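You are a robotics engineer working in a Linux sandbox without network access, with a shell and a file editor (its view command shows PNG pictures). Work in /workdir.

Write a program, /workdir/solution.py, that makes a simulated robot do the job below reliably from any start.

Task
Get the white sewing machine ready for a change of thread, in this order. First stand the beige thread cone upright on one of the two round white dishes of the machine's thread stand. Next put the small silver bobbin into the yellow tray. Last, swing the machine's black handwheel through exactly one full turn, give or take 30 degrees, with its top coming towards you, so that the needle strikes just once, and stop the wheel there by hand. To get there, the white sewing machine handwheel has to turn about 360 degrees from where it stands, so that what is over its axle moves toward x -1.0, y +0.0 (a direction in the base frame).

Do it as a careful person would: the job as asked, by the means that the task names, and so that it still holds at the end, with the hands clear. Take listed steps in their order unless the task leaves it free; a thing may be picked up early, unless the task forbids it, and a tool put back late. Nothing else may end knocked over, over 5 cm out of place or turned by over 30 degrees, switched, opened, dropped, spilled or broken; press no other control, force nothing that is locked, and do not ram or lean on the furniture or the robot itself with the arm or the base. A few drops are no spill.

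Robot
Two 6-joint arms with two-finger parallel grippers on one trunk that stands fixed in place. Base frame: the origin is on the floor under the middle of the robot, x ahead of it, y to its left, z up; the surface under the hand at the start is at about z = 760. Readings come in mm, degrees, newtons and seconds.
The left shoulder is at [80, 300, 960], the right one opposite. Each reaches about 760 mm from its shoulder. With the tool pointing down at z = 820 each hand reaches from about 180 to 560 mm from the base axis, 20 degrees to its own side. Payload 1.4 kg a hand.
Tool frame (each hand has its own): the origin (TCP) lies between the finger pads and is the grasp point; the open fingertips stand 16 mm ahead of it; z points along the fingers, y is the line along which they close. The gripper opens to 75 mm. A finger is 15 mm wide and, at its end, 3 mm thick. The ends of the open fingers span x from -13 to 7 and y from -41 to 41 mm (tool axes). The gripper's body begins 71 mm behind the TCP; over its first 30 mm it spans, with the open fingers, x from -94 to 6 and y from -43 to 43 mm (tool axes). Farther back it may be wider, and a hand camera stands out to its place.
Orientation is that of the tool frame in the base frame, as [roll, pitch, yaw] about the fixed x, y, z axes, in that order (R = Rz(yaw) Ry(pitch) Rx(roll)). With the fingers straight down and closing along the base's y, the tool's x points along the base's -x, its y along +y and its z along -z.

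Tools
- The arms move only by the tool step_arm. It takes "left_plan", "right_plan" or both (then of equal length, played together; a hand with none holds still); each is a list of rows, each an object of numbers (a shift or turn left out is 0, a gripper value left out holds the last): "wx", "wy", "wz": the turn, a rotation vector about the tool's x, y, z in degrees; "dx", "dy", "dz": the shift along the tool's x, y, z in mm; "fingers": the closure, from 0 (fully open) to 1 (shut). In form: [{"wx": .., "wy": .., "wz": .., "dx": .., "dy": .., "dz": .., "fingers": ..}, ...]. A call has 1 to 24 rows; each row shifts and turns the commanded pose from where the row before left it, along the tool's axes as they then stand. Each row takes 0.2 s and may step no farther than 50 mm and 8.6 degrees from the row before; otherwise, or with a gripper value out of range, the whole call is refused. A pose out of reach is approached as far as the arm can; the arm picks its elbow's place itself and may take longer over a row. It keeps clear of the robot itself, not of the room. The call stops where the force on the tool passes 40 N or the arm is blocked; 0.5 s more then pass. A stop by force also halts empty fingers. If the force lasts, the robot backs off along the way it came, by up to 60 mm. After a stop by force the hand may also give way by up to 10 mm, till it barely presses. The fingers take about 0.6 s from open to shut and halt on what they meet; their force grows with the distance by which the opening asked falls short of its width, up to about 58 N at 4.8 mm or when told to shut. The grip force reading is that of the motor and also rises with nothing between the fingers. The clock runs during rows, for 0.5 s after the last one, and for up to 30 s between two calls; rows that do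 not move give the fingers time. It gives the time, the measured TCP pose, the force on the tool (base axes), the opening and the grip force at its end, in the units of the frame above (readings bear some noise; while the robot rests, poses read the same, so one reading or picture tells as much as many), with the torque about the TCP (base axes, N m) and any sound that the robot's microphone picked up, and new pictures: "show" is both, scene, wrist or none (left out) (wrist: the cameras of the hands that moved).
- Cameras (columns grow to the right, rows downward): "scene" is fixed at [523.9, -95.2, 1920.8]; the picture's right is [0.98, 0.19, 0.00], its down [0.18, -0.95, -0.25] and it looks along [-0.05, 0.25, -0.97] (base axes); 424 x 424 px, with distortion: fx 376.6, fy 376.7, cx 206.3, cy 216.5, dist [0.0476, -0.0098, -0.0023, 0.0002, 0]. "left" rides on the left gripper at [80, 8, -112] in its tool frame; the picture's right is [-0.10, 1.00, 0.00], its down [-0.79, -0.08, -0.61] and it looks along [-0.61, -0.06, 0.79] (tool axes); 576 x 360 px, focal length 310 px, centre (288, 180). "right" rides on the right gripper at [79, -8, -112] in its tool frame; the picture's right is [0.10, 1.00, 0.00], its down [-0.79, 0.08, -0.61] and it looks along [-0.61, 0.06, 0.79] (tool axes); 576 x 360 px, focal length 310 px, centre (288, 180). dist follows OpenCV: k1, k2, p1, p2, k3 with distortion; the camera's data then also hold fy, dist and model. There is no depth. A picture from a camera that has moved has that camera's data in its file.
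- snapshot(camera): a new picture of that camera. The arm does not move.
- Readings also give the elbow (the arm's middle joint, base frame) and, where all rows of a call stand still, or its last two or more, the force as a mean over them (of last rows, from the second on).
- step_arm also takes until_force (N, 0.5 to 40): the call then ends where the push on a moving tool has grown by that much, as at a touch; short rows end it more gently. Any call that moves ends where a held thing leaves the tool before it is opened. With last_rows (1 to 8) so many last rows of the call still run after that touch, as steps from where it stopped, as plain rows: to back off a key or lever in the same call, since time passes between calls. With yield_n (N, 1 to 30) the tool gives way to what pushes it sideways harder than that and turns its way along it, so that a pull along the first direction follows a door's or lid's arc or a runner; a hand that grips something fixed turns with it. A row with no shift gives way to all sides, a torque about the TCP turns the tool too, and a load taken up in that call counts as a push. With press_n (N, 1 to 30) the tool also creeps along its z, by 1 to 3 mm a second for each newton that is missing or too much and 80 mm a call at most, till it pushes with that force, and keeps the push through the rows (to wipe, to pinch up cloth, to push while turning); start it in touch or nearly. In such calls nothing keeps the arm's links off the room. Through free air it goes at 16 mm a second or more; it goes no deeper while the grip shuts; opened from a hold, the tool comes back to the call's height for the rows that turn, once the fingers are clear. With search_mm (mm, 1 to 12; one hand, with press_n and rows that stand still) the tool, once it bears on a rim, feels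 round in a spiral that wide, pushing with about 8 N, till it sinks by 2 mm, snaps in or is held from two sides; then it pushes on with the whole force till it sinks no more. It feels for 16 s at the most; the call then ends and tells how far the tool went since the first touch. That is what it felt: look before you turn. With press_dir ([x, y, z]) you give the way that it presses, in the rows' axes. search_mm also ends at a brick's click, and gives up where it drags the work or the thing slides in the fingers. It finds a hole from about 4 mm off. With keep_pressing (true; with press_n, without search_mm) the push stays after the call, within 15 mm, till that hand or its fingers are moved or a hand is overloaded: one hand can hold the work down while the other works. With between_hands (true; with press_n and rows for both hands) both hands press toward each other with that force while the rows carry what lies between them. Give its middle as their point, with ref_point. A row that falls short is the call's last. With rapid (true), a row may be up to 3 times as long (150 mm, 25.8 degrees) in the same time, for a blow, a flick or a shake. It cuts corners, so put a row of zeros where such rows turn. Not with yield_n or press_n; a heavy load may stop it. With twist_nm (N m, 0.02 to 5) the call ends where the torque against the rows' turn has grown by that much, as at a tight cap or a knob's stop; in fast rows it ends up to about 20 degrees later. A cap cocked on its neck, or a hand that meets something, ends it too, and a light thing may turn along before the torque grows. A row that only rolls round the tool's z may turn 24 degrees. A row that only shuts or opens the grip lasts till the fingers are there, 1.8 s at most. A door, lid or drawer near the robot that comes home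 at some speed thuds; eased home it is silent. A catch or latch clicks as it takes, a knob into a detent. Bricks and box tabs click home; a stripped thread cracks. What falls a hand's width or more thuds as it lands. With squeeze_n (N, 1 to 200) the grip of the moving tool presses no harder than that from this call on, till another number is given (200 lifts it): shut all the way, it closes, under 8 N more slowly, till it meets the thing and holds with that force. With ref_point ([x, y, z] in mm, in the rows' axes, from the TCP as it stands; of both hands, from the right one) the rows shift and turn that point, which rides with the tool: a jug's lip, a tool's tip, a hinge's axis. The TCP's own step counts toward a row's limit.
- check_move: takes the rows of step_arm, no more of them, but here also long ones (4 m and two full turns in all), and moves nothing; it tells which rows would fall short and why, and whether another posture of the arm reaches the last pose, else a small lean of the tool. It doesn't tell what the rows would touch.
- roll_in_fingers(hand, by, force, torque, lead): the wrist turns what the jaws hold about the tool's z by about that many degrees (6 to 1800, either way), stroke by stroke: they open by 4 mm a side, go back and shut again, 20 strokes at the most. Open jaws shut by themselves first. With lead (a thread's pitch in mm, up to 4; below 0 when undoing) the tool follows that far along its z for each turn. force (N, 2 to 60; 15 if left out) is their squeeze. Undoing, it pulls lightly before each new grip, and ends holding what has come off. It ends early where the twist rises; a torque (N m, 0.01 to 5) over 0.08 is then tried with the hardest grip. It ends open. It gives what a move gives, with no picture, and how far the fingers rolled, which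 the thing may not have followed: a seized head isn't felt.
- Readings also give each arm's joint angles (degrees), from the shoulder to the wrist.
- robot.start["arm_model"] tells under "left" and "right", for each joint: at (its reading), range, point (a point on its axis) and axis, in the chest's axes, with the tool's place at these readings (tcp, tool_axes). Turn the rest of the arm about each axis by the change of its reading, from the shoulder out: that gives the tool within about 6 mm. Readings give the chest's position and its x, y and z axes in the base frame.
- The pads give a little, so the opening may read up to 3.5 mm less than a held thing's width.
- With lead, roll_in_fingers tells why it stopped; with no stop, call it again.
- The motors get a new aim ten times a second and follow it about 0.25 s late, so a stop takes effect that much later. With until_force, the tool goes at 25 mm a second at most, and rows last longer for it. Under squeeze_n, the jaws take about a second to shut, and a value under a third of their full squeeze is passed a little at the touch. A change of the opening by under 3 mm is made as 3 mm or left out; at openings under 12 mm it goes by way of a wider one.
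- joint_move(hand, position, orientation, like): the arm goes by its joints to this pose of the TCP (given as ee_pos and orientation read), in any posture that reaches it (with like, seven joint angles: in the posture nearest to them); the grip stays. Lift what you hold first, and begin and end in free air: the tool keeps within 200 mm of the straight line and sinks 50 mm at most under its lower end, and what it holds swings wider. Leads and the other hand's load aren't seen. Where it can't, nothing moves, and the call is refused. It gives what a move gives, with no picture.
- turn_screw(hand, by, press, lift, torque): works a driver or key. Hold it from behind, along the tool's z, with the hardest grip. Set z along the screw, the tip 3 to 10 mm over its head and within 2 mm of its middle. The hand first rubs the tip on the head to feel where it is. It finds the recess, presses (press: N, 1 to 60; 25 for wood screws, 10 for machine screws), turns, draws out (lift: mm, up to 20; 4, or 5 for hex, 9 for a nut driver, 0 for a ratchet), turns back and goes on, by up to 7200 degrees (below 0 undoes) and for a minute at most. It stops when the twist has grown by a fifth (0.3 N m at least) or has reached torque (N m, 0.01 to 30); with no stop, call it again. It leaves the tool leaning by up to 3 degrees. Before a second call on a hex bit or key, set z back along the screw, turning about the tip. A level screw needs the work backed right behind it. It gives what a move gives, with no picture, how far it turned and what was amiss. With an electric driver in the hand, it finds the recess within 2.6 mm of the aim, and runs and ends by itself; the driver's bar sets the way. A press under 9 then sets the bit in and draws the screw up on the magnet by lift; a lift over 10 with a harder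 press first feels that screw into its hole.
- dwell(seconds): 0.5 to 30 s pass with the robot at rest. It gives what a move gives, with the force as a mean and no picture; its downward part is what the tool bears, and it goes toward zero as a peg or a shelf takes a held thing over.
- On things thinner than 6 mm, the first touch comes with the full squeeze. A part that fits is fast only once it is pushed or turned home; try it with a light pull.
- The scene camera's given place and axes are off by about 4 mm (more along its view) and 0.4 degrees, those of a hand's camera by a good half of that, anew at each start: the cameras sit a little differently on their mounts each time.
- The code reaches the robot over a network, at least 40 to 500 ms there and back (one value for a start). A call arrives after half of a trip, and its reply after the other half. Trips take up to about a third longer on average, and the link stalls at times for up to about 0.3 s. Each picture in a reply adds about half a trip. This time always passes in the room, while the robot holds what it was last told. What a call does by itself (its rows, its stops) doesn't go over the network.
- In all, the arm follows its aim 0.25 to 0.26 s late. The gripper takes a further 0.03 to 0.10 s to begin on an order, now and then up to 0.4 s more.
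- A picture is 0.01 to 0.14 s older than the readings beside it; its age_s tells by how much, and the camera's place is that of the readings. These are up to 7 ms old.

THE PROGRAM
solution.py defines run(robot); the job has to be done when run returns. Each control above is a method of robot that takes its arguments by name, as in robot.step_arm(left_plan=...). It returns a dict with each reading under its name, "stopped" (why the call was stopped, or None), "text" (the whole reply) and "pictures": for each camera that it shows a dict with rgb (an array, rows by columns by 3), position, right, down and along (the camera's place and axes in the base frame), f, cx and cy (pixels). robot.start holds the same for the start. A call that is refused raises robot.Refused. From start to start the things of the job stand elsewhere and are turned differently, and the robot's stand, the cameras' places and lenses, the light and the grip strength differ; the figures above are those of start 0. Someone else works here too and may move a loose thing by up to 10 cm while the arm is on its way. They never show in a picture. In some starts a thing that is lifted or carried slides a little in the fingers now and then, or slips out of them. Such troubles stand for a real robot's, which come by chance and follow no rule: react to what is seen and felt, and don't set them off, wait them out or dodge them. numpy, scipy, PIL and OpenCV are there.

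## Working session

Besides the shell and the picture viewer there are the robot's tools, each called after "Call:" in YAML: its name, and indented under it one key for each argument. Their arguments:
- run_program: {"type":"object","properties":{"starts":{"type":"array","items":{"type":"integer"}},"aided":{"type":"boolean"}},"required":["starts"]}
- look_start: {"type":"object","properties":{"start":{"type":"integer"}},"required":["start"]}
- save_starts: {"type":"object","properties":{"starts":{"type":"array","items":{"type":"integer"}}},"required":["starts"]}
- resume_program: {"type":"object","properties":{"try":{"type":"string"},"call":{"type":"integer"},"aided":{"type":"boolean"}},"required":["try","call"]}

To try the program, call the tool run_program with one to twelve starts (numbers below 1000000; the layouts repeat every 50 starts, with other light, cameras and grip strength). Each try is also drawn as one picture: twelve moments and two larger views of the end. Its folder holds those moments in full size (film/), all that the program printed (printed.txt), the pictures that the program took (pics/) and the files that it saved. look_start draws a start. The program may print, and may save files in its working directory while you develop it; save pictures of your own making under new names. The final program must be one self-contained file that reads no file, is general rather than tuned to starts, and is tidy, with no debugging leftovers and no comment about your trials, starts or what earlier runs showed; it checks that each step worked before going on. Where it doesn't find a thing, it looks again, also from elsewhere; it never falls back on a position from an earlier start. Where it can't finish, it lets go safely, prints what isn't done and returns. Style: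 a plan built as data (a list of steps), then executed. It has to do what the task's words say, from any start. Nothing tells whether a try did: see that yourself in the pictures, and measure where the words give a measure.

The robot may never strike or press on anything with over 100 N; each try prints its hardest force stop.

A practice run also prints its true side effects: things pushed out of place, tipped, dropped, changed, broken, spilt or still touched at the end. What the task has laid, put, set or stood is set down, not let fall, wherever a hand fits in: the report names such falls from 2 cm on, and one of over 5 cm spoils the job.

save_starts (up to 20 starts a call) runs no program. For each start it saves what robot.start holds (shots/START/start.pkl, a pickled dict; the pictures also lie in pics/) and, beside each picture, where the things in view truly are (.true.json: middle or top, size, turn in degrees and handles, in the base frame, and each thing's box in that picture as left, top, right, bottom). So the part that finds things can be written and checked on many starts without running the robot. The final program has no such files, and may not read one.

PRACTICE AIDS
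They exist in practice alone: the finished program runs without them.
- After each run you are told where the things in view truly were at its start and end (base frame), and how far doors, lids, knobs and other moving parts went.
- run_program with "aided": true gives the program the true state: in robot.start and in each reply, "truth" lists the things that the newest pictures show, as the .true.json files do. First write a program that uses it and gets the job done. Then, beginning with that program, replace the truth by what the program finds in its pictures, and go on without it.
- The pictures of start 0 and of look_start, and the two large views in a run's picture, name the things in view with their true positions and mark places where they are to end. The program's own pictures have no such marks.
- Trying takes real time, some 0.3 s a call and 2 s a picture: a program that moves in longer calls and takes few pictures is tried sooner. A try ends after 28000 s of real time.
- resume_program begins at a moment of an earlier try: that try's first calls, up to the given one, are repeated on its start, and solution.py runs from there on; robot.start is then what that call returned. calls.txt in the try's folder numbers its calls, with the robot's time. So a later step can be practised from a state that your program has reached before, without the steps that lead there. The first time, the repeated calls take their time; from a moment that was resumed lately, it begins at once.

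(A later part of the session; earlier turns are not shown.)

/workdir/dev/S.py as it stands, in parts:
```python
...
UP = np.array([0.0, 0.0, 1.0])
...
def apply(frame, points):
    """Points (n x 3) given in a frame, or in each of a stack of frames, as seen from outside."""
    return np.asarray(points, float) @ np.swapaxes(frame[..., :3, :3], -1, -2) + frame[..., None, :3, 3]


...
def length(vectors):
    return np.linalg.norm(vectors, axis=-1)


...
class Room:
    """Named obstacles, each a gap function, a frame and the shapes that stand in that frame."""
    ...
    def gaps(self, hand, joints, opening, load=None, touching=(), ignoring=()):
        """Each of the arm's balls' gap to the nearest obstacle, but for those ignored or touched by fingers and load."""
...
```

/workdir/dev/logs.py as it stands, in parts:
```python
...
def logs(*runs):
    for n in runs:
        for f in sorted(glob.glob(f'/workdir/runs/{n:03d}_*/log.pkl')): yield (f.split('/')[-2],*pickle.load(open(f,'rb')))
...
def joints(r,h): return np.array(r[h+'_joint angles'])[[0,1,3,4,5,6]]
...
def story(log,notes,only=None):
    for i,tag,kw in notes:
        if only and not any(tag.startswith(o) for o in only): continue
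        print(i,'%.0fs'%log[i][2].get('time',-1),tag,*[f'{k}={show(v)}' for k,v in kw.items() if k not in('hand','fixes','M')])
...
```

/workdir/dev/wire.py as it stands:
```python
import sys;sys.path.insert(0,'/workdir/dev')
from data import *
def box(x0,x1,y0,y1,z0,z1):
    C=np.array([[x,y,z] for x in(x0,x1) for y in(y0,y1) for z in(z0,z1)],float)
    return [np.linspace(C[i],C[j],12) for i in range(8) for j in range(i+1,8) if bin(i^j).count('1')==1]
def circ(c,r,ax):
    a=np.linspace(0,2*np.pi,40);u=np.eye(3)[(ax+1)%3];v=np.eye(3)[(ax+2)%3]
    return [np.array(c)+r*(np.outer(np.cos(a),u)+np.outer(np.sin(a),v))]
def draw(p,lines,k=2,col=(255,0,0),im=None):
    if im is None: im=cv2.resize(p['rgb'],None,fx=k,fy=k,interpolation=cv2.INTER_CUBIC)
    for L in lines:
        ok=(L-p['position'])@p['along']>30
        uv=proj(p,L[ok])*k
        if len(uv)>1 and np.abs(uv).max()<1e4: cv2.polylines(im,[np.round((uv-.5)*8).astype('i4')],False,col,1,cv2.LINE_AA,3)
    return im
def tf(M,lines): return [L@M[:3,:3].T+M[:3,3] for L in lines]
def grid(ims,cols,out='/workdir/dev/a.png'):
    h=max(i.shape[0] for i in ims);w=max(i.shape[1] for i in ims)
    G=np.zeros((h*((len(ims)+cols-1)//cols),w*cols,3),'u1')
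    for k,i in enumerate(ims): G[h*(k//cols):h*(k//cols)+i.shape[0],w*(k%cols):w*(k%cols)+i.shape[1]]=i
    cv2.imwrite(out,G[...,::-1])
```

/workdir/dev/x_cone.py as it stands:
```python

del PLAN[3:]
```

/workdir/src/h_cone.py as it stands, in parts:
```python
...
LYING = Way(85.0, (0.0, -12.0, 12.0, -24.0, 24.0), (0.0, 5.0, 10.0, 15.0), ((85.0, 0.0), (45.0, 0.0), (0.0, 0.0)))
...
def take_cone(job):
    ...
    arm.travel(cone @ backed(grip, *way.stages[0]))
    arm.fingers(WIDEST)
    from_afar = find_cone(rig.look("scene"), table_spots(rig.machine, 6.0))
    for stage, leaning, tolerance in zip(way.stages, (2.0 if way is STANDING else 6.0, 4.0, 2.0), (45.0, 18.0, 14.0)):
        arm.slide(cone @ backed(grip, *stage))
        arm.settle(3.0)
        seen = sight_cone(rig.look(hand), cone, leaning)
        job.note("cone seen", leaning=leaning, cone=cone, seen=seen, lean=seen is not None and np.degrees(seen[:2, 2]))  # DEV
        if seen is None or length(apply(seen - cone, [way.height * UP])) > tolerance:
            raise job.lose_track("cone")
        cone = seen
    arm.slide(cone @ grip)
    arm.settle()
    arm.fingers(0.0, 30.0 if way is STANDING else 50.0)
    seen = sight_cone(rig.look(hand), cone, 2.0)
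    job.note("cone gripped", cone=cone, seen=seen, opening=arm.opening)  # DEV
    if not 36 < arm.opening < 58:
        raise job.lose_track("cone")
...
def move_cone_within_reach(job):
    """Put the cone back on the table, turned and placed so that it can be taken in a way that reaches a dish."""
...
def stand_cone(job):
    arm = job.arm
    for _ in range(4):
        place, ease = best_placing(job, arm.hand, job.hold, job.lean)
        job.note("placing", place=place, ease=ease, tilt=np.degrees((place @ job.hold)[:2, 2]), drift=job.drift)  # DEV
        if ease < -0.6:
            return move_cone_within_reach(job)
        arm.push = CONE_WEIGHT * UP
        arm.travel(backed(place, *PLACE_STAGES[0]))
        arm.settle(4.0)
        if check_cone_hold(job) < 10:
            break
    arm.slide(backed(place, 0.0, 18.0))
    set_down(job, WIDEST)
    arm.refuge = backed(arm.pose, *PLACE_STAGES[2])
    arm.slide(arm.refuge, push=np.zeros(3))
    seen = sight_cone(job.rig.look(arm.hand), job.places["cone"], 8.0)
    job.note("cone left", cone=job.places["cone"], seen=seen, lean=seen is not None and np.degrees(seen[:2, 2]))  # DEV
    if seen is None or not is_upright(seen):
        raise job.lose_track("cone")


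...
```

Call:
resume_program:
  try: "049_start349"
  call: 70

```text
start 349: the program ran to its end; ended at 109 s after 2 calls; force stops 0; side effects: cone tipped; cone was dropped, not set down; picture: runs/052_start349/film.png
truly, at the start (base frame, mm): thread cone middle [507.0, -545.0, 853.0], turned -69.0 degrees; white sewing machine thread stand top [380.0, -765.0, 966.0], turned -180.0 degrees; bobbin middle [413.0, -394.0, 785.0], turned -41.0 degrees; finished tray top [553.0, -350.0, 783.0], turned 1.0 degrees; white sewing machine handwheel middle [551.0, -535.0, 1005.0], turned to -0.0 degrees (shut 0.0, open 360.0); thread cone middle [100.0, -700.0, 833.0], turned -63.0 degrees; cross screwdriver middle [185.0, -720.0, 772.0], turned 90.0 degrees; seam tape roll middle [120.0, -550.0, 766.0], turned 0.0 degrees; thread cone middle [-20.0, -680.0, 833.0], turned 91.0 degrees; oil can middle [0.0, -500.0, 853.0], turned 40.0 degrees; thread cone middle [100.0, -870.0, 845.0], turned 127.0 degrees; thread cone middle [303.0, -390.0, 802.0], turned 90.0 degrees; needle box middle [-90.0, -820.0, 855.0], turned 14.0 degrees; tape measure middle [-190.0, -700.0, 793.0], turned 30.0 degrees; notepad middle [-140.0, -420.0, 764.0], turned 10.0 degrees; thread cone middle [210.0, -1060.0, 793.0], turned -150.0 degrees
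truly, at the end (base frame, mm): thread cone middle [483.0, -729.0, 807.0], turned 18.0 degrees; white sewing machine thread stand top [380.0, -765.0, 966.0], turned -180.0 degrees; bobbin middle [413.0, -394.0, 785.0], turned -41.0 degrees; finished tray top [553.0, -350.0, 783.0], turned 1.0 degrees; white sewing machine handwheel middle [551.0, -535.0, 1005.0], turned to -0.0 degrees (shut 0.0, open 360.0); oil can middle [0.0, -500.0, 853.0], turned 40.0 degrees; seam tape roll middle [120.0, -550.0, 766.0], turned 0.0 degrees; thread cone middle [100.0, -700.0, 833.0], turned -63.0 degrees; thread cone middle [-20.0, -680.0, 833.0], turned 91.0 degrees; thread cone middle [303.0, -390.0, 802.0], turned 90.0 degrees; notepad middle [-140.0, -420.0, 764.0], turned 10.0 degrees; cross screwdriver middle [185.0, -720.0, 772.0], turned 90.0 degrees; needle box middle [-90.0, -820.0, 855.0], turned 14.0 degrees; tape measure middle [-190.0, -700.0, 793.0], turned 30.0 degrees; thread cone middle [100.0, -870.0, 845.0], turned 127.0 degrees
truly, parts that move: white sewing machine handwheel turns from 0 (shut) to 360 (open) degrees: -0 at the start, -0 to -0 on the way, -0 at the end; white sewing machine stitch dial turns from 0 (shut) to 180 (open) degrees: 90 at the start, 90 to 90 on the way, 90 at the end; white sewing machine reverse lever turns from 0 (shut) to 30 (open) degrees: 0 at the start, 0 to 0 on the way, 0 at the end; white sewing machine table power switch turns from 0 (shut) to 90 (open) degrees: 0 at the start, 0 to 0 on the way, 0 at the end; white sewing machine bobbin cover slides from 0 (shut) to 70 (open) mm: 0 at the start, 0 to 0 on the way, 0 at the end
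pick up the thread cone: neither arm reaches the cone
pick up the thread cone: neither arm reaches the cone
pick up the thread cone: neither arm reaches the cone
pick up the thread cone: neither arm reaches the cone
pick up the thread cone: neither arm reaches the cone
pick up the thread cone: neither arm reaches the cone
pick up the thread cone: neither arm reaches the cone
pick up the thread cone: neither arm reaches the cone
pick up the thread cone: neither arm reaches the cone
pick up the thread cone: neither arm reaches the cone
Not done: pick up the thread cone; stand the cone on a dish
```

```bash
cd /workdir/dev && python logs.py 50 51 cone TROUBLE | awk 'NR<14 || /==/ {print; n=0; next} {if(n++<10)print}' | cut -c1-220; cat ../src/d_find.py | sed -n 60,150p
```

```text
== 050_start327
2 -1s cone grip best=-6.5 which=right up=-0.12
2 -1s cone regrip best=0.86 which=right grip=[5.2 49.8 -11.2]
9 -1s cone seen leaning=6.0 cone=[561.2 -253.1 817.0] seen=[568.7 -242.4 810.5] lean=[41.1 38.6]
11 -1s cone seen leaning=4.0 cone=[568.7 -242.4 810.5] seen=[573.5 -243.1 810.9] lean=[41.1 38.7]
14 -1s cone seen leaning=2.0 cone=[573.5 -243.1 810.9] seen=None lean=False
14 -1s TROUBLE name=pick up the thread cone what=the cone is not where it seemed to be
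21 -1s cone grip best=-6.5 which=right up=-0.12
21 -1s cone regrip best=0.86 which=right grip=[5.2 49.8 -11.2]
28 -1s cone seen leaning=6.0 cone=[561.3 -253.1 817.0] seen=[568.3 -242.2 811.1] lean=[41.1 38.5]
30 -1s cone seen leaning=4.0 cone=[568.3 -242.2 811.1] seen=[573.3 -242.8 811.2] lean=[41.1 38.6]
33 -1s cone seen leaning=2.0 cone=[573.3 -242.8 811.2] seen=None lean=False
33 -1s TROUBLE name=pick up the thread cone what=the cone is not where it seemed to be
40 -1s cone grip best=-6.5 which=right up=-0.12
40 -1s cone regrip best=0.86 which=right grip=[5.2 49.8 -11.2]
47 -1s cone seen leaning=6.0 cone=[560.9 -253.1 817.0] seen=[568.2 -242.6 810.9] lean=[41.1 38.6]
49 -1s cone seen leaning=4.0 cone=[568.2 -242.6 810.9] seen=[573.4 -242.5 811.3] lean=[41.1 38.6]
52 -1s cone seen leaning=2.0 cone=[573.4 -242.5 811.3] seen=None lean=False
52 -1s TROUBLE name=pick up the thread cone what=the cone is not where it seemed to be
59 -1s cone grip best=-6.5 which=right up=-0.12
59 -1s cone regrip best=0.86 which=right grip=[5.2 49.8 -11.2]
66 -1s cone seen leaning=6.0 cone=[560.9 -253.2 817.0] seen=[568.7 -242.3 811.0] lean=[41.0 38.6]
68 -1s cone seen leaning=4.0 cone=[568.7 -242.3 811.0] seen=[573.4 -243.1 811.0] lean=[41.1 38.6]
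== 051_start322
2 -1s cone grip best=-6.5 which=left up=-0.12
2 -1s cone regrip best=0.92 which=left grip=[10.5 49.2 -22.4]
9 -1s cone seen leaning=6.0 cone=[505.0 99.5 817.0] seen=[519.5 97.4 829.2] lean=[56.3 -10.8]
13 -1s cone seen leaning=4.0 cone=[519.5 97.4 829.2] seen=[514.8 94.7 829.6] lean=[56.3 -10.8]
18 -1s cone seen leaning=2.0 cone=[514.8 94.7 829.6] seen=None lean=False
18 -1s TROUBLE name=pick up the thread cone what=the cone is not where it seemed to be
23 -1s cone grip best=-6.5 which=left up=-0.12
23 -1s cone regrip best=0.92 which=left grip=[10.5 49.2 -22.4]
29 -1s cone seen leaning=6.0 cone=[504.7 99.6 817.0] seen=[520.6 96.4 828.6] lean=[56.3 -10.8]
32 -1s cone seen leaning=4.0 cone=[520.6 96.4 828.6] seen=[518.4 92.2 828.0] lean=[56.3 -10.7]
    def find_edges(pixels, normals, reach):
        offsets, steepness = np.zeros((2, len(pixels)))
        for owner, (_, channel, sign) in enumerate(parts):
            mine = strokes["owners"] == owner
            offsets[mine], steepness[mine] = nearest_edges(view.channels[channel], pixels[mine], normals[mine], reach, sign)
        clear = view.shows(pixels + (reach + 1) * normals) & view.shows(pixels - (reach + 1) * normals)
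        return offsets, clear * np.maximum(ramp(steepness, 0.005, 0.035), 1e-3)

    best, share = fit_outline(outline, find_edges, spread, reaches)
    return moved(best), share


def lying(azimuth):
    """Pose of a cone on its side whose tip points along the azimuth, from the point under its middle."""
    slope = np.degrees(np.arctan2(CONE_FOOT[1][1] - CONE_THREAD[1][1], CONE_THREAD[1][0] - CONE_FOOT[1][0]))
    return turn(2, azimuth) @ shift([-70.0, 0.0, CONE_FOOT[1][1]]) @ turn(1, 90.0 + slope)


def cone_likeness(view, poses):
    """How well, from 0 to 1, the colours of the picture fit the cone at each pose."""
    feet, axes = poses[:, :3, 3], poses[:, :3, 2]
    sideways = np.cross(axes, feet + 70 * axes - view.eye)
    sideways /= np.maximum(length(sideways)[:, None], 1e-6)

    def mean(channel, spots, unseen):
        heights, offsets = np.array(spots, float).T
        points = feet[:, None] + heights[:, None] * axes[:, None] + offsets[:, None] * sideways[:, None]
        return view.values(channel, points, unseen).mean(axis=1)

    thread = mean("beige", [(h, s * (21 - h / 18)) for h in (30, 50, 70, 90, 115) for s in (-1, 1)], 0.4)
    beside = mean("beige", [(h, s * (37 - h / 16)) for h in (40, 70, 100, 125) for s in (-1, 1)], 0.3)
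    tip = mean("green", [(142, -5), (142, 5), (146, 0)], 0.4)
    foot = mean("green", [(5, -32), (5, 32)], 0.4)
    return (np.sqrt(thread * (tip + foot) / 2) + thread - 0.5 * beside) / 2


def find_cone(view, spots):
    """The cone's pose on one of the spots, upright or lying; None if it does not show."""
    beige = cv2.dilate(blur(view.channels["beige"] * ~view.covered, 1.0), np.ones((13, 13)))
    upright = shift(spots[sample(beige, view.project(spots + 70 * UP)) > 0.4])
    fallen = shift(spots[sample(beige, view.project(spots + 28 * UP)) > 0.4])[::2]
    poses = np.concatenate([upright, (fallen[:, None] @ lying(np.arange(0.0, 360.0, 12.0))).reshape(-1, 4, 4)])
    if not len(poses):
        return None
    scores = cone_likeness(view, poses) + 0.03 * poses[:, 2, 2]
    pose = poses[np.argmax(scores)]
    if scores.max() < 0.5:
        return None
    return fit_thing(view, CONE_PARTS, pose, (6, 6, 0.5, 0.1, 0.1, 0.1 if pose[2, 2] > 0.9 else 6), (3, 2, 2))[0]


def has_green_ends(view, cone):
    """Whether the cone's tip or foot is green, unless both are out of the picture or behind the thread."""
    ends = apply(cone, rims(((145.0, 8.0), (6.0, 33.0)), 8))
    pixels, thread = view.project(ends), view.shape_mask([apply(cone, rims(CONE_THREAD))], 3)
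    in_sight = view.shows(pixels) & (sample(thread.astype(np.float32), pixels) == 0)
    return view.values("deep green", ends, 0.0).max() > 0.3 or not in_sight.any()


def sight_cone(view, guess, leaning):
    """The cone's pose from close by, within about `leaning` degrees of the guess; None if it does not show."""
    steps = np.arange(-30.0, 31.0, 5.0)
    shifts = np.column_stack(combinations(steps, steps, steps[3:-3]))
    near = shift(shifts) @ guess
    starts, found = [guess, near[np.argmax(cone_likeness(view, near) - 0.001 * length(shifts))]], []
    labels = cv2.connectedComponents((view.channels["deep green"] > 0.5).astype(np.uint8))[1]
    for label in np.flatnonzero(np.bincount(labels.ravel())[1:] > 150) + 1:
        rays = view.rays(np.argwhere(labels == label)[:, ::-1])
        middle = rays.mean(axis=0)
        sideways = np.cross(middle, guess[:3, 2])
        distance = 2 * CONE_TIP[0][1] / np.ptp(rays @ sideways / length(sideways))
        if 90 < distance < 420:
            starts.append(shift(view.eye + distance * middle - apply(guess, [(0, 0, 139)])[0]) @ guess)
    for pose in starts:
        inside = view.project(apply(pose, np.column_stack(combinations((-12, 0, 12), (-12, 0, 12), (70, 85, 100)))))
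        inside = inside[view.shows(inside)]
        if len(inside) < 6 or sample(view.channels["beige"], inside).mean() < 0.4:
            continue
        hue = np.median(sample(view.channels["hue"], inside), axis=0)
        view.channels["thread"] = ramp(-length(blur(view.channels["hue"], 0.8) - hue), -0.14, -0.04)
        pose = fit_thing(view, CONE_PATCHES, pose, (12, 12, 12, *[leaning] * 3), (12, 8, 5), 120.0)[0]
        pose, share = fit_thing(view, CONE_PARTS, pose, (4, 4, 4, *[leaning / 2] * 3), (3, 2, 2), 120.0)
        if share > 0.55 and has_green_ends(view, pose):
            found.append((share, pose))
    return max(found, key=lambda item: item[0])[1] if found else None


def find_tray(view, spots):
    """The tray's level pose on one of the spots, its x along its long side; None if it does not show."""
    reach = int(60 * np.median(view.scale(spots))) * 2 + 1
    yellow = cv2.dilate(blur(view.channels["yellow"] * ~view.covered, 2.0), np.ones((reach, reach)))
```

```bash
cd /workdir && python - <<'EOF'
p='src/h_cone.py';s=open(p).read()
old='''        if seen is None or length(apply(seen - cone, [way.height * UP])) > tolerance:
'''
new='''        if seen is None and stage is LYING.stages[-1] and grip[2, 2] > 0.3:
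            break  # from this low behind a lying cone, its foot hides the rest
        if seen is None or length(apply(seen - cone, [way.height * UP])) > tolerance:
'''
assert old in s
s=s.replace(old,new).replace("stage is LYING.stages[-1] and grip[2, 2] > 0.3","way is LYING and not any(stage) and grip[2, 2] > 0.3")
open(p,'w').write(s)
EOF
python dev/build.py dev dev/x_cone.py
```

```text
(no output)
```

Call:
resume_program:
  try: "049_start327"
  call: 70

```text
start 327: the program ran to its end; ended at 215 s after 42 calls; force stops 0; side effects: none; picture: runs/053_start327/film.png
truly, at the start (base frame, mm): thread cone middle [602.0, -213.0, 853.0], turned 93.0 degrees; white sewing machine thread stand top [765.0, -220.0, 966.0], turned -90.0 degrees; bobbin middle [447.0, -170.0, 785.0], turned 178.0 degrees; finished tray top [340.0, -20.0, 783.0], turned 90.0 degrees; white sewing machine handwheel middle [535.0, -49.0, 1005.0], turned to -0.0 degrees (shut 0.0, open 360.0); thread cone middle [380.0, -470.0, 845.0], turned 177.0 degrees; white sewing machine foot lifter middle [496.0, 415.0, 912.0], turned to -0.0 degrees (shut 0.0, open 60.0); white sewing machine bobbin cover middle [535.0, 253.0, 799.0], slid to 0.0 (shut 0.0, open 70.0); white sewing machine presser foot middle [543.0, 360.0, 831.0], slid to -0.0 (shut 0.0, open 18.0); seam tape roll middle [550.0, -480.0, 766.0], turned 90.0 degrees; white sewing machine table power switch middle [275.0, -130.0, 685.0], turned to 0.0 degrees (shut 0.0, open 90.0); white sewing machine reverse lever middle [457.0, 48.0, 855.0], turned to 0.0 degrees (shut 0.0, open 30.0); parts tray middle [340.0, -20.0, 789.0], turned 90.0 degrees; oil can middle [500.0, -600.0, 853.0],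 turned 130.0 degrees; white sewing machine stitch dial middle [465.0, 35.0, 930.0], turned to 90.0 degrees (shut 0.0, open 180.0); thread cone middle [700.0, -500.0, 833.0], turned 27.0 degrees
truly, at the end (base frame, mm): thread cone middle [731.0, -149.0, 1039.0], turned 108.0 degrees; white sewing machine thread stand top [765.0, -220.0, 966.0], turned -90.0 degrees; bobbin middle [447.0, -170.0, 785.0], turned 178.0 degrees; finished tray top [340.0, -20.0, 783.0], turned 90.0 degrees; white sewing machine handwheel middle [535.0, -49.0, 1005.0], turned to -0.0 degrees (shut 0.0, open 360.0); thread cone middle [380.0, -470.0, 845.0], turned 177.0 degrees; white sewing machine foot lifter middle [496.0, 415.0, 912.0], turned to -0.0 degrees (shut 0.0, open 60.0); white sewing machine presser foot middle [543.0, 360.0, 831.0], slid to -0.0 (shut 0.0, open 18.0); white sewing machine bobbin cover middle [535.0, 253.0, 799.0], slid to 0.0 (shut 0.0, open 70.0); white sewing machine stitch dial middle [465.0, 35.0, 930.0], turned to 90.0 degrees (shut 0.0, open 180.0); oil can middle [500.0, -600.0, 853.0], turned 130.0 degrees; white sewing machine reverse lever middle [457.0, 48.0, 855.0], turned to 0.0 degrees (shut 0.0, open 30.0); seam tape roll middle [550.0, -480.0, 766.0], turned 90.0 degrees; parts tray middle [340.0, -20.0, 789.0], turned 90.0 degrees
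truly, parts that move: white sewing machine handwheel turns from 0 (shut) to 360 (open) degrees: -0 at the start, -0 to -0 on the way, -0 at the end; white sewing machine foot lifter turns from 0 (shut) to 60 (open) degrees: -0 at the start, -0 to -0 on the way, -0 at the end; white sewing machine bobbin cover slides from 0 (shut) to 70 (open) mm: 0 at the start, 0 to 0 on the way, 0 at the end; white sewing machine presser foot slides from 0 (shut) to 18 (open) mm: -0 at the start, -0 to -0 on the way, -0 at the end; white sewing machine table power switch turns from 0 (shut) to 90 (open) degrees: 0 at the start, 0 to 0 on the way, 0 at the end; white sewing machine reverse lever turns from 0 (shut) to 30 (open) degrees: 0 at the start, 0 to 0 on the way, 0 at the end; white sewing machine stitch dial turns from 0 (shut) to 180 (open) degrees: 90 at the start, 90 to 90 on the way, 90 at the end
Done.
```

Call:
resume_program:
  try: "049_start322"
  call: 70

```text
start 322: the program ran to its end; ended at 375 s after 133 calls; force stops 6, the hardest at 40 N; side effects: cone tipped; picture: runs/054_start322/film.png
truly, at the start (base frame, mm): thread cone middle [562.0, 156.0, 853.0], turned 107.0 degrees; white sewing machine thread stand top [765.0, 180.0, 966.0], turned -90.0 degrees; bobbin middle [377.0, 136.0, 785.0], turned 162.0 degrees; finished tray top [330.0, 457.0, 783.0], turned -83.0 degrees; white sewing machine handwheel middle [535.0, 351.0, 1005.0], turned to -0.0 degrees (shut 0.0, open 360.0); notepad middle [420.0, -340.0, 764.0], turned 100.0 degrees; oil can middle [500.0, -200.0, 853.0], turned 130.0 degrees; white sewing machine reverse lever middle [457.0, 448.0, 855.0], turned to 0.0 degrees (shut 0.0, open 30.0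); parts tray middle [330.0, 457.0, 789.0], turned -83.0 degrees; thread cone middle [380.0, -70.0, 845.0], turned 177.0 degrees; seam tape roll middle [550.0, -80.0, 766.0], turned 90.0 degrees; thread cone middle [680.0, -220.0, 833.0], turned -179.0 degrees; tape measure middle [700.0, -390.0, 793.0], turned 120.0 degrees; thread cone middle [700.0, -100.0, 833.0], turned 27.0 degrees; white sewing machine bobbin cover middle [535.0, 653.0, 799.0], slid to 0.0 (shut 0.0, open 70.0); cardboard core middle [560.0, -580.0, 660.0], turned 90.0 degrees
truly, at the end (base frame, mm): thread cone middle [568.0, 75.0, 807.0], turned 58.0 degrees; white sewing machine thread stand top [765.0, 180.0, 966.0], turned -90.0 degrees; bobbin middle [377.0, 136.0, 785.0], turned 162.0 degrees; finished tray top [330.0, 457.0, 783.0], turned -83.0 degrees; white sewing machine handwheel middle [535.0, 351.0, 1005.0], turned to -3.8 degrees (shut 0.0, open 360.0); parts tray middle [330.0, 457.0, 789.0], turned -83.0 degrees; notepad middle [420.0, -340.0, 764.0], turned 100.0 degrees; oil can middle [500.0, -200.0, 853.0], turned 130.0 degrees; thread cone middle [380.0, -70.0, 845.0], turned 177.0 degrees
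truly, parts that move: white sewing machine handwheel turns from 0 (shut) to 360 (open) degrees: -0 at the start, -3.8 to 0.6 on the way, -3.8 at the end; white sewing machine reverse lever turns from 0 (shut) to 30 (open) degrees: 0 at the start, 0 to 0 on the way, 0 at the end; white sewing machine bobbin cover slides from 0 (shut) to 70 (open) mm: 0 at the start, 0 to 0 on the way, 0 at the end; white sewing machine stitch dial turns from 0 (shut) to 180 (open) degrees: 90 at the start, 90 to 90 on the way, 90 at the end; white sewing machine table power switch turns from 0 (shut) to 90 (open) degrees: 0 at the start, 0 to 0 on the way, 0 at the end
stand the cone on a dish: stopped in row 24 (left hand): the arm was blocked; the commanded pose is now the measured one
stand the cone on a dish: stopped in row 15 (left hand): the force on the tool passed its limit at 40 N (the readings are from after the stop); the commanded pose is now the measured one
back off: stopped in row 1 (left hand): the force on the tool passed its limit at 40 N (the readings are from after the stop); the commanded pose is now the measured one
stand the cone on a dish: stopped in row 24 (left hand): the arm was blocked (forearm on something outside); the commanded pose is now the measured one
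back off: stopped in row 1 (left hand): the force on the tool passed its limit at 40 N (the readings are from after the stop); the commanded pose is now the measured one
stand the cone on a dish: stopped in row 18 (left hand): the force on the tool passed its limit at 40 N (the readings are from after the stop); the commanded pose is now the measured one
back off: stopped in row 1 (left hand): the force on the tool passed its limit at 40 N (the readings are from after the stop); the commanded pose is now the measured one
stand the cone on a dish: stopped in row 6 (left hand): the force on the tool passed its limit at 40 N (the readings are from after the stop); the commanded pose is now the measured one
stand the cone on a dish: stopped in row 1 (left hand): the arm was blocked (hand on something outside); the commanded pose is now the measured one
stand the cone on a dish: stopped in row 8 (left hand): the arm was blocked (hand on something outside); the commanded pose is now the measured one
Not done: stand the cone on a dish
```

```bash
cd /workdir/dev && python - <<'EOF'
from logs import *
name,log,notes=next(logs(54))
M=notes[-1][2]['M'];room=Room(M)
for i,(n,kw,r) in enumerate(log[:60]):
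    if 'left_ee_pos' in r and 'left_joint angles' in r:
        j=joints(r,'left');g={k:room.gaps('left',j,r['left_opening'],ignoring=set(room.obstacles)-{k}).min() for k in('table','machine','wheel','stand','dishes')}
        print(i,len(kw.get('left_plan',[])) or n,r['left_ee_pos'],j,r['left_ft_force'],r.get('stopped') and 'STOP',{k[0]:round(float(v)) for k,v in g.items()})
    story(log,[x for x in notes if x[0]==i and x[1].startswith(('cone','plac','TROU'))])
EOF
```

```text
0 start [260.6, 335.6, 1029.1] [-10.1 -14.7 105.1  77.9  89.9  -0.2] [-0.6, -0.6, -1.1] None {'t': 234, 'm': 148, 'w': 166, 's': 417, 'd': 405}
2 -1s cone grip best=-6.5 which=left up=-0.12
2 -1s cone regrip best=0.92 which=left grip=[10.5 49.2 -22.4]
3 21 [601.1, 119.5, 897.2] [12.4 47.  64.4 31.7 73.6 17.8] [-12.9, 1.5, -0.6] None {'t': 90, 'm': 125, 'w': 99, 's': 89, 'd': 83}
4 1 [601.3, 119.8, 897.5] [12.4 47.  64.4 31.7 73.6 17.8] [-7.4, 0.8, -0.4] None {'t': 90, 'm': 125, 'w': 99, 's': 89, 'd': 83}
6 1 [601.4, 119.8, 897.5] [12.4 47.  64.4 31.7 73.6 17.8] [-7.1, 1.2, -1.3] None {'t': 90, 'm': 125, 'w': 99, 's': 89, 'd': 83}
7 2 [601.8, 118.6, 891.3] [12.3 47.9 64.3 31.3 72.9 17.8] [-5.3, 0.8, 0.2] None {'t': 82, 'm': 123, 'w': 98, 's': 86, 'd': 82}
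8 1 [600.9, 117.8, 888.9] [12.5 48.  64.5 31.2 73.1 17.8] [-9.7, 2.4, -0.1] None {'t': 80, 'm': 124, 'w': 100, 's': 86, 'd': 82}
9 -1s cone seen leaning=6.0 cone=[504.9 99.4 817.0] seen=[520.3 96.4 827.8] lean=[56.3 -10.8]
10 6 [602.0, 102.7, 859.4] [14.7 47.2 74.3 17.5 76.1 17.6] [5.9, -0.2, -0.4] None {'t': 53, 'm': 133, 'w': 108, 's': 90, 'd': 81}
11 3 [601.8, 100.1, 864.7] [15.1 46.8 73.9 18.2 76.3 17.4] [6.7, -1.6, -3.0] None {'t': 58, 'm': 136, 'w': 111, 's': 91, 'd': 82}
12 2 [603.3, 98.7, 871.6] [15.2 46.2 73.7 18.1 76.3 17.4] [8.0, -1.8, -1.5] None {'t': 65, 'm': 137, 'w': 113, 's': 91, 'd': 82}
13 -1s cone seen leaning=4.0 cone=[520.3 96.4 827.8] seen=[518.2 92.2 828.4] lean=[56.3 -10.6]
14 7 [604.4, 76.6, 853.6] [17.7 47.3 77.6  9.8 78.6 19. ] [3.1, 0.6, 2.4] None {'t': 48, 'm': 152, 'w': 127, 's': 98, 'd': 81}
15 4 [599.9, 77.5, 836.0] [17.8 48.6 78.8  8.7 78.6 19.6] [-0.2, 0.2, 2.1] None {'t': 30, 'm': 152, 'w': 126, 's': 101, 'd': 84}
16 1 [597.8, 78.7, 831.7] [17.7 49.  78.8  9.  78.6 19.5] [-3.8, 0.2, 1.0] None {'t': 25, 'm': 151, 'w': 125, 's': 102, 'd': 85}
17 -1s cone seen leaning=2.0 cone=[518.2 92.2 828.4] seen=None lean=False
18 1 [597.9, 78.7, 831.6] [17.7 49.  78.8  9.  78.6 19.6] [-3.4, 1.8, 1.3] None {'t': 25, 'm': 151, 'w': 125, 's': 102, 'd': 85}
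19 1 [597.2, 78.7, 829.9] [17.7 49.2 78.7  9.2 78.6 19.6] [-1.1, 0.0, 1.7] None {'t': 29, 'm': 151, 'w': 125, 's': 103, 'd': 85}
20 -1s cone gripped cone=[518.2 92.2 828.4] seen=None opening=44.3
21 3 [599.5, 78.4, 832.4] [17.7 49.  78.7  8.7 78.6 19.6] [-9.6, 2.9, -0.9] None {'t': 32, 'm': 151, 'w': 125, 's': 101, 'd': 84}
22 9 [592.2, 82.1, 875.6] [17.5 44.2 76.3 16.9 78.5 19.5] [0.8, -1.1, -5.4] None {'t': 76, 'm': 153, 'w': 130, 's': 105, 'd': 90}
23 3 [592.6, 82.7, 892.6] [17.4 42.6 75.7 18.4 78.5 19.3] [3.7, -1.4, -3.6] None {'t': 92, 'm': 155, 'w': 132, 's': 108, 'd': 94}
24 -1s cone held cone=[513.6 96.1 890.4] seen=None opening=44.3 foot=False turn=False
24 -1s cone held cone=[513.6 96.1 890.4] seen=None opening=44.3 foot=False turn=False
24 -1s placing place=[776.9 255.0 1065.9] ease=-0.18 tilt=[-0.00 -0.00] drift=[13.3 -7.5 19.8]
25 24 [495.2, 55.7, 1105.8] [20.2 24.4 58.4 51.4 64.4  9.9] [7.6, -3.2, 0.9] None {'t': 282, 'm': 221, 'w': 206, 's': 214, 'd': 227}
26 24 [702.3, 269.3, 1357.6] [ -4.6  48.7  28.7 -28.6  63.4  10.6] [4.8, -0.6, -2.0] STOP {'t': 242, 'm': 125, 'w': 142, 's': 79, 'd': 233}
26 163s TROUBLE name=stand the cone on a dish what=stopped in row 24 (left hand): the arm was blocked; the commanded pose is now the measured one
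27 1 [703.4, 269.4, 1354.7] [ -4.6  48.3  30.  -29.2  63.4  10.6] [-21.3, -2.9, -16.9] None {'t': 242, 'm': 124, 'w': 141, 's': 78, 'd': 230}
28 dwell [703.2, 269.5, 1355.1] [ -4.6  48.3  30.  -29.2  63.4  10.6] [-20.7, -2.2, -16.5] None {'t': 242, 'm': 124, 'w': 141, 's': 78, 'd': 230}
30 -1s placing place=[776.9 255.0 1065.9] ease=-0.18 tilt=[-0.00 -0.00] drift=[13.3 -7.5 19.8]
31 24 [507.5, 232.6, 1505.4] [ -5.1  14.8  54.2 -36.   53.8  14.3] [-1.5, -1.0, -4.8] None {'t': 291, 'm': 271, 'w': 287, 's': 238, 'd': 423}
32 24 [705.8, 260.2, 1330.2] [ -4.7  60.2  23.8 -49.8  61.8  20.5] [-28.9, -5.0, -8.6] STOP {'t': 216, 'm': 60, 'w': 73, 's': 74, 'd': 195}
32 180s TROUBLE name=stand the cone on a dish what=stopped in row 15 (left hand): the force on the tool passed its limit at 40 N (the readings are from after the stop); the commanded pose is now the measured one
33 1 [750.2, 262.7, 1246.4] [ -4.7  61.8  30.6 -44.5  61.1  20.3] [10.7, 1.6, 0.6] STOP {'t': 212, 'm': 25, 'w': 34, 's': 50, 'd': 116}
33 182s TROUBLE name=back off what=stopped in row 1 (left hand): the force on the tool passed its limit at 40 N (the readings are from after the stop); the commanded pose is now the measured one
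33 182s placing place=[776.9 255.0 1065.9] ease=-0.18 tilt=[-0.00 -0.00] drift=[13.3 -7.5 19.8]
34 24 [544.1, 220.1, 1428.0] [ -3.1  11.8  70.9 -39.2  55.6  19.1] [7.7, 1.6, 2.9] None {'t': 293, 'm': 213, 'w': 216, 's': 195, 'd': 348}
35 24 [701.2, 244.2, 1310.8] [ -2.6  61.4  30.5 -63.5  65.1  22.3] [-10.5, -1.8, -5.1] STOP {'t': 213, 'm': 38, 'w': 39, 's': 64, 'd': 175}
35 197s TROUBLE name=stand the cone on a dish what=stopped in row 24 (left hand): the arm was blocked (forearm on something outside); the commanded pose is now the measured one
36 1 [728.2, 243.7, 1267.4] [ -2.6  63.2  32.4 -60.   64.6  22.3] [3.6, 0.8, -0.8] STOP {'t': 208, 'm': 20, 'w': 16, 's': 47, 'd': 132}
36 198s TROUBLE name=back off what=stopped in row 1 (left hand): the force on the tool passed its limit at 40 N (the readings are from after the stop); the commanded pose is now the measured one
37 24 [666.7, 215.0, 1071.1] [-1.1 33.3 72.   3.4 62.6 31.1] [11.0, 0.6, -0.9] None {'t': 231, 'm': 55, 'w': 49, 's': 78, 'd': 90}
38 16 [607.7, 81.7, 891.2] [17.5 44.2 74.4 15.4 79.9 18.8] [-7.1, 1.8, -1.8] None {'t': 92, 'm': 154, 'w': 132, 's': 100, 'd': 83}
39 4 [600.6, 79.7, 878.4] [17.8 45.3 74.1 17.1 79.5 19. ] [-8.3, 2.7, -2.9] None {'t': 79, 'm': 155, 'w': 133, 's': 101, 'd': 85}
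40 5 [603.9, 78.7, 852.1] [17.8 48.  75.7 12.6 79.5 19. ] [-1.3, 1.1, -0.2] None {'t': 53, 'm': 153, 'w': 128, 's': 97, 'd': 80}
41 1 [604.8, 78.4, 846.1] [17.8 48.7 75.8 11.7 79.5 19. ] [1.0, 0.9, -1.2] None {'t': 47, 'm': 153, 'w': 128, 's': 96, 'd': 78}
42 1 [604.8, 78.3, 840.4] [17.8 49.2 76.3 10.7 79.5 19. ] [1.2, 0.2, -0.2] None {'t': 41, 'm': 152, 'w': 128, 's': 96, 'd': 79}
43 1 [605.5, 78.4, 834.9] [17.8 49.9 76.4 10.  79.5 19. ] [-4.2, 1.5, 0.1] None {'t': 35, 'm': 152, 'w': 127, 's': 96, 'd': 78}
44 1 [605.7, 79.1, 834.2] [17.7 50.  76.4  9.9 79.4 19. ] [-5.9, 1.8, 1.3] None {'t': 35, 'm': 151, 'w': 126, 's': 96, 'd': 78}
45 1 [606.5, 77.1, 829.9] [17.7 50.6 76.6  8.9 79.  19.1] [2.2, 0.0, 3.4] None {'t': 30, 'm': 151, 'w': 125, 's': 96, 'd': 78}
46 1 [606.9, 76.8, 827.7] [17.7 50.8 76.9  8.  78.7 19.2] [-1.5, -0.6, 4.6] None {'t': 28, 'm': 151, 'w': 124, 's': 96, 'd': 78}
47 1 [606.8, 76.4, 826.7] [17.7 50.9 77.   7.9 78.7 19.2] [-3.9, 2.0, 7.3] None {'t': 27, 'm': 151, 'w': 124, 's': 97, 'd': 79}
48 1 [610.4, 74.2, 826.5] [17.7 51.3 76.9  6.5 78.4 19.4] [-12.3, 3.9, 7.2] None {'t': 27, 'm': 151, 'w': 124, 's': 95, 'd': 77}
49 7 [619.2, 75.9, 832.0] [17.6 51.6 75.5  6.3 79.5 18.9] [-4.5, 1.5, -0.6] None {'t': 33, 'm': 150, 'w': 124, 's': 88, 'd': 71}
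50 1 [620.8, 75.3, 833.4] [17.6 51.7 75.4  5.8 79.6 18.9] [0.4, 0.1, -0.2] None {'t': 34, 'm': 150, 'w': 124, 's': 87, 'd': 69}
51 1 [624.3, 74.2, 836.0] [17.6 51.7 75.4  4.7 79.6 18.9] [-1.0, 1.1, -0.6] None {'t': 31, 'm': 150, 'w': 124, 's': 85, 'd': 68}
52 15 [595.9, 96.5, 905.2] [16.5 36.4 88.   3.8 79.6 17.6] [3.5, -1.7, -1.4] None {'t': 101, 'm': 145, 'w': 120, 's': 112, 'd': 109}
52 229s cone grip best=-6.5 which=left up=0.07
52 229s cone regrip best=0.69 which=left grip=[10.5 49.2 -22.4]
53 4 [629.7, 104.6, 934.6] [14.5 41.5 72.5 14.4 78.1 16.5] [-7.4, 1.3, -0.8] None {'t': 130, 'm': 140, 'w': 116, 's': 83, 'd': 73}
54 1 [629.8, 104.7, 934.7] [14.5 41.5 72.5 14.4 78.1 16.5] [-6.0, 0.9, -1.1] None {'t': 130, 'm': 140, 'w': 116, 's': 83, 'd': 73}
56 1 [629.9, 104.8, 934.8] [14.5 41.5 72.5 14.4 78.1 16.5] [-7.4, 0.5, -0.8] None {'t': 130, 'm': 140, 'w': 116, 's': 83, 'd': 73}
57 6 [623.8, 106.2, 921.6] [14.4 43.5 69.5 19.5 77.5 16.2] [-4.2, 1.0, 1.0] None {'t': 117, 'm': 140, 'w': 116, 's': 81, 'd': 82}
58 2 [622.8, 107.2, 916.7] [14.2 43.8 69.9 19.4 77.2 16.3] [-5.6, 0.4, 0.7] None {'t': 112, 'm': 137, 'w': 113, 's': 81, 'd': 81}
59 1 [621.1, 106.8, 913.3] [14.2 44.  70.  19.6 76.9 16.4] [-12.6, 2.8, -0.9] None {'t': 109, 'm': 137, 'w': 113, 's': 81, 'd': 81}
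```

View /workdir/runs/054_start322/film.png

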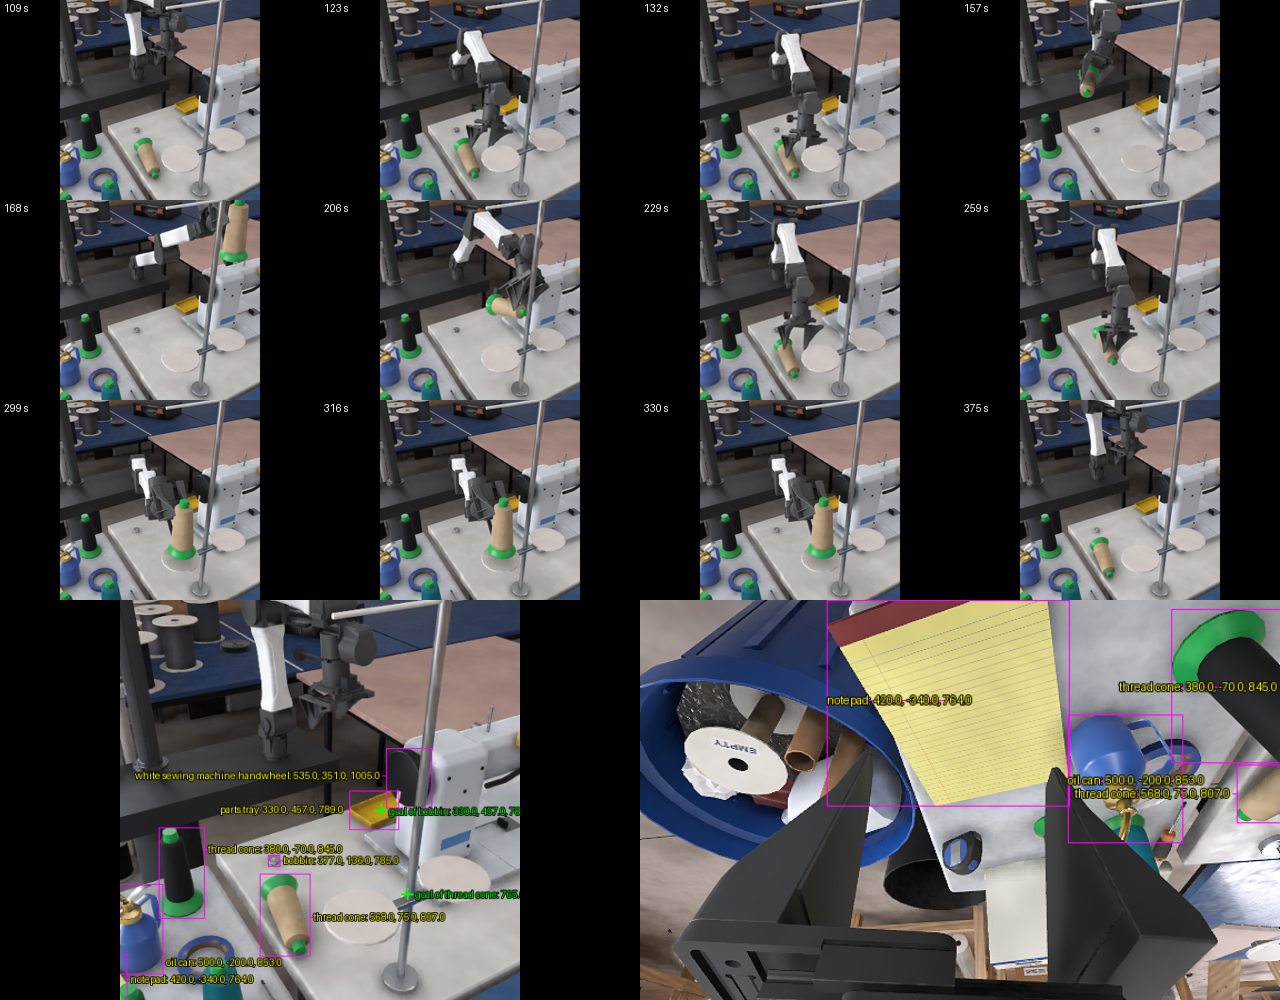

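```bash
cd /workdir && python - <<'EOF'
p='src/h_cone.py';s=open(p).read()
old='''        if ease < -0.6:
            return move_cone_within_reach(job)
'''
new='''        if ease < -0.6 or place[2, 2] > 0.3:  # out of reach, or the hand would come from below the dish
            return move_cone_within_reach(job)
'''
assert old in s
open(p,'w').write(s.replace(old,new))
EOF
python dev/build.py dev dev/x_cone.py
```

```text
(no output)
```

Call:
resume_program:
  try: "049_start327"
  call: 70

```text
start 327: the program ran to its end; ended at 271 s after 79 calls; force stops 0; side effects: none; picture: runs/055_start327/film.png
truly, at the start (base frame, mm): thread cone middle [602.0, -213.0, 853.0], turned 93.0 degrees; white sewing machine thread stand top [765.0, -220.0, 966.0], turned -90.0 degrees; bobbin middle [447.0, -170.0, 785.0], turned 178.0 degrees; finished tray top [340.0, -20.0, 783.0], turned 90.0 degrees; white sewing machine handwheel middle [535.0, -49.0, 1005.0], turned to -0.0 degrees (shut 0.0, open 360.0); thread cone middle [380.0, -470.0, 845.0], turned 177.0 degrees; white sewing machine foot lifter middle [496.0, 415.0, 912.0], turned to -0.0 degrees (shut 0.0, open 60.0); white sewing machine bobbin cover middle [535.0, 253.0, 799.0], slid to 0.0 (shut 0.0, open 70.0); white sewing machine presser foot middle [543.0, 360.0, 831.0], slid to -0.0 (shut 0.0, open 18.0); seam tape roll middle [550.0, -480.0, 766.0], turned 90.0 degrees; white sewing machine table power switch middle [275.0, -130.0, 685.0], turned to 0.0 degrees (shut 0.0, open 90.0); white sewing machine reverse lever middle [457.0, 48.0, 855.0], turned to 0.0 degrees (shut 0.0, open 30.0); parts tray middle [340.0, -20.0, 789.0], turned 90.0 degrees; oil can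 middle [500.0, -600.0, 853.0], turned 130.0 degrees; white sewing machine stitch dial middle [465.0, 35.0, 930.0], turned to 90.0 degrees (shut 0.0, open 180.0); thread cone middle [700.0, -500.0, 833.0], turned 27.0 degrees
truly, at the end (base frame, mm): thread cone middle [760.0, -134.0, 1039.0], turned 96.0 degrees; white sewing machine thread stand top [765.0, -220.0, 966.0], turned -90.0 degrees; bobbin middle [447.0, -170.0, 785.0], turned 178.0 degrees; finished tray top [340.0, -20.0, 783.0], turned 90.0 degrees; white sewing machine handwheel middle [535.0, -49.0, 1005.0], turned to -0.0 degrees (shut 0.0, open 360.0); thread cone middle [380.0, -470.0, 845.0], turned 177.0 degrees; white sewing machine foot lifter middle [496.0, 415.0, 912.0], turned to -0.0 degrees (shut 0.0, open 60.0); white sewing machine presser foot middle [543.0, 360.0, 831.0], slid to -0.0 (shut 0.0, open 18.0); white sewing machine bobbin cover middle [535.0, 253.0, 799.0], slid to 0.0 (shut 0.0, open 70.0); white sewing machine stitch dial middle [465.0, 35.0, 930.0], turned to 90.0 degrees (shut 0.0, open 180.0); oil can middle [500.0, -600.0, 853.0], turned 130.0 degrees; white sewing machine reverse lever middle [457.0, 48.0, 855.0], turned to 0.0 degrees (shut 0.0, open 30.0); seam tape roll middle [550.0, -480.0, 766.0], turned 90.0 degrees; parts tray middle [340.0, -20.0, 789.0], turned 90.0 degrees
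truly, parts that move: white sewing machine handwheel turns from 0 (shut) to 360 (open) degrees: -0 at the start, -0 to -0 on the way, -0 at the end; white sewing machine foot lifter turns from 0 (shut) to 60 (open) degrees: -0 at the start, -0 to -0 on the way, -0 at the end; white sewing machine bobbin cover slides from 0 (shut) to 70 (open) mm: 0 at the start, 0 to 0 on the way, 0 at the end; white sewing machine presser foot slides from 0 (shut) to 18 (open) mm: -0 at the start, -0 to -0 on the way, -0 at the end; white sewing machine table power switch turns from 0 (shut) to 90 (open) degrees: 0 at the start, 0 to 0 on the way, 0 at the end; white sewing machine reverse lever turns from 0 (shut) to 30 (open) degrees: 0 at the start, 0 to 0 on the way, 0 at the end; white sewing machine stitch dial turns from 0 (shut) to 180 (open) degrees: 90 at the start, 90 to 90 on the way, 90 at the end
Done.
```

Call:
resume_program:
  try: "049_start322"
  call: 70

```text
start 322: the program ran to its end; ended at 243 s after 77 calls; force stops 0; side effects: none; picture: runs/056_start322/film.png
truly, at the start (base frame, mm): thread cone middle [562.0, 156.0, 853.0], turned 107.0 degrees; white sewing machine thread stand top [765.0, 180.0, 966.0], turned -90.0 degrees; bobbin middle [377.0, 136.0, 785.0], turned 162.0 degrees; finished tray top [330.0, 457.0, 783.0], turned -83.0 degrees; white sewing machine handwheel middle [535.0, 351.0, 1005.0], turned to -0.0 degrees (shut 0.0, open 360.0); notepad middle [420.0, -340.0, 764.0], turned 100.0 degrees; oil can middle [500.0, -200.0, 853.0], turned 130.0 degrees; white sewing machine reverse lever middle [457.0, 448.0, 855.0], turned to 0.0 degrees (shut 0.0, open 30.0); parts tray middle [330.0, 457.0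, 789.0], turned -83.0 degrees; thread cone middle [380.0, -70.0, 845.0], turned 177.0 degrees; seam tape roll middle [550.0, -80.0, 766.0], turned 90.0 degrees; thread cone middle [680.0, -220.0, 833.0], turned -179.0 degrees; tape measure middle [700.0, -390.0, 793.0], turned 120.0 degrees; thread cone middle [700.0, -100.0, 833.0], turned 27.0 degrees; white sewing machine bobbin cover middle [535.0, 653.0, 799.0], slid to 0.0 (shut 0.0, open 70.0); cardboard core middle [560.0, -580.0, 660.0], turned 90.0 degrees
truly, at the end (base frame, mm): thread cone middle [774.0, 89.0, 1039.0], turned -172.0 degrees; white sewing machine thread stand top [765.0, 180.0, 966.0], turned -90.0 degrees; bobbin middle [377.0, 136.0, 785.0], turned 162.0 degrees; finished tray top [330.0, 457.0, 783.0], turned -83.0 degrees; white sewing machine handwheel middle [535.0, 351.0, 1005.0], turned to -0.0 degrees (shut 0.0, open 360.0); parts tray middle [330.0, 457.0, 789.0], turned -83.0 degrees; notepad middle [420.0, -340.0, 764.0], turned 100.0 degrees; oil can middle [500.0, -200.0, 853.0], turned 130.0 degrees; thread cone middle [380.0, -70.0, 845.0], turned 177.0 degrees
truly, parts that move: white sewing machine handwheel turns from 0 (shut) to 360 (open) degrees: -0 at the start, -0 to -0 on the way, -0 at the end; white sewing machine reverse lever turns from 0 (shut) to 30 (open) degrees: 0 at the start, 0 to 0 on the way, 0 at the end; white sewing machine bobbin cover slides from 0 (shut) to 70 (open) mm: 0 at the start, 0 to 0 on the way, 0 at the end; white sewing machine stitch dial turns from 0 (shut) to 180 (open) degrees: 90 at the start, 90 to 90 on the way, 90 at the end; white sewing machine table power switch turns from 0 (shut) to 90 (open) degrees: 0 at the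 start, 0 to 0 on the way, 0 at the end
Done.
```

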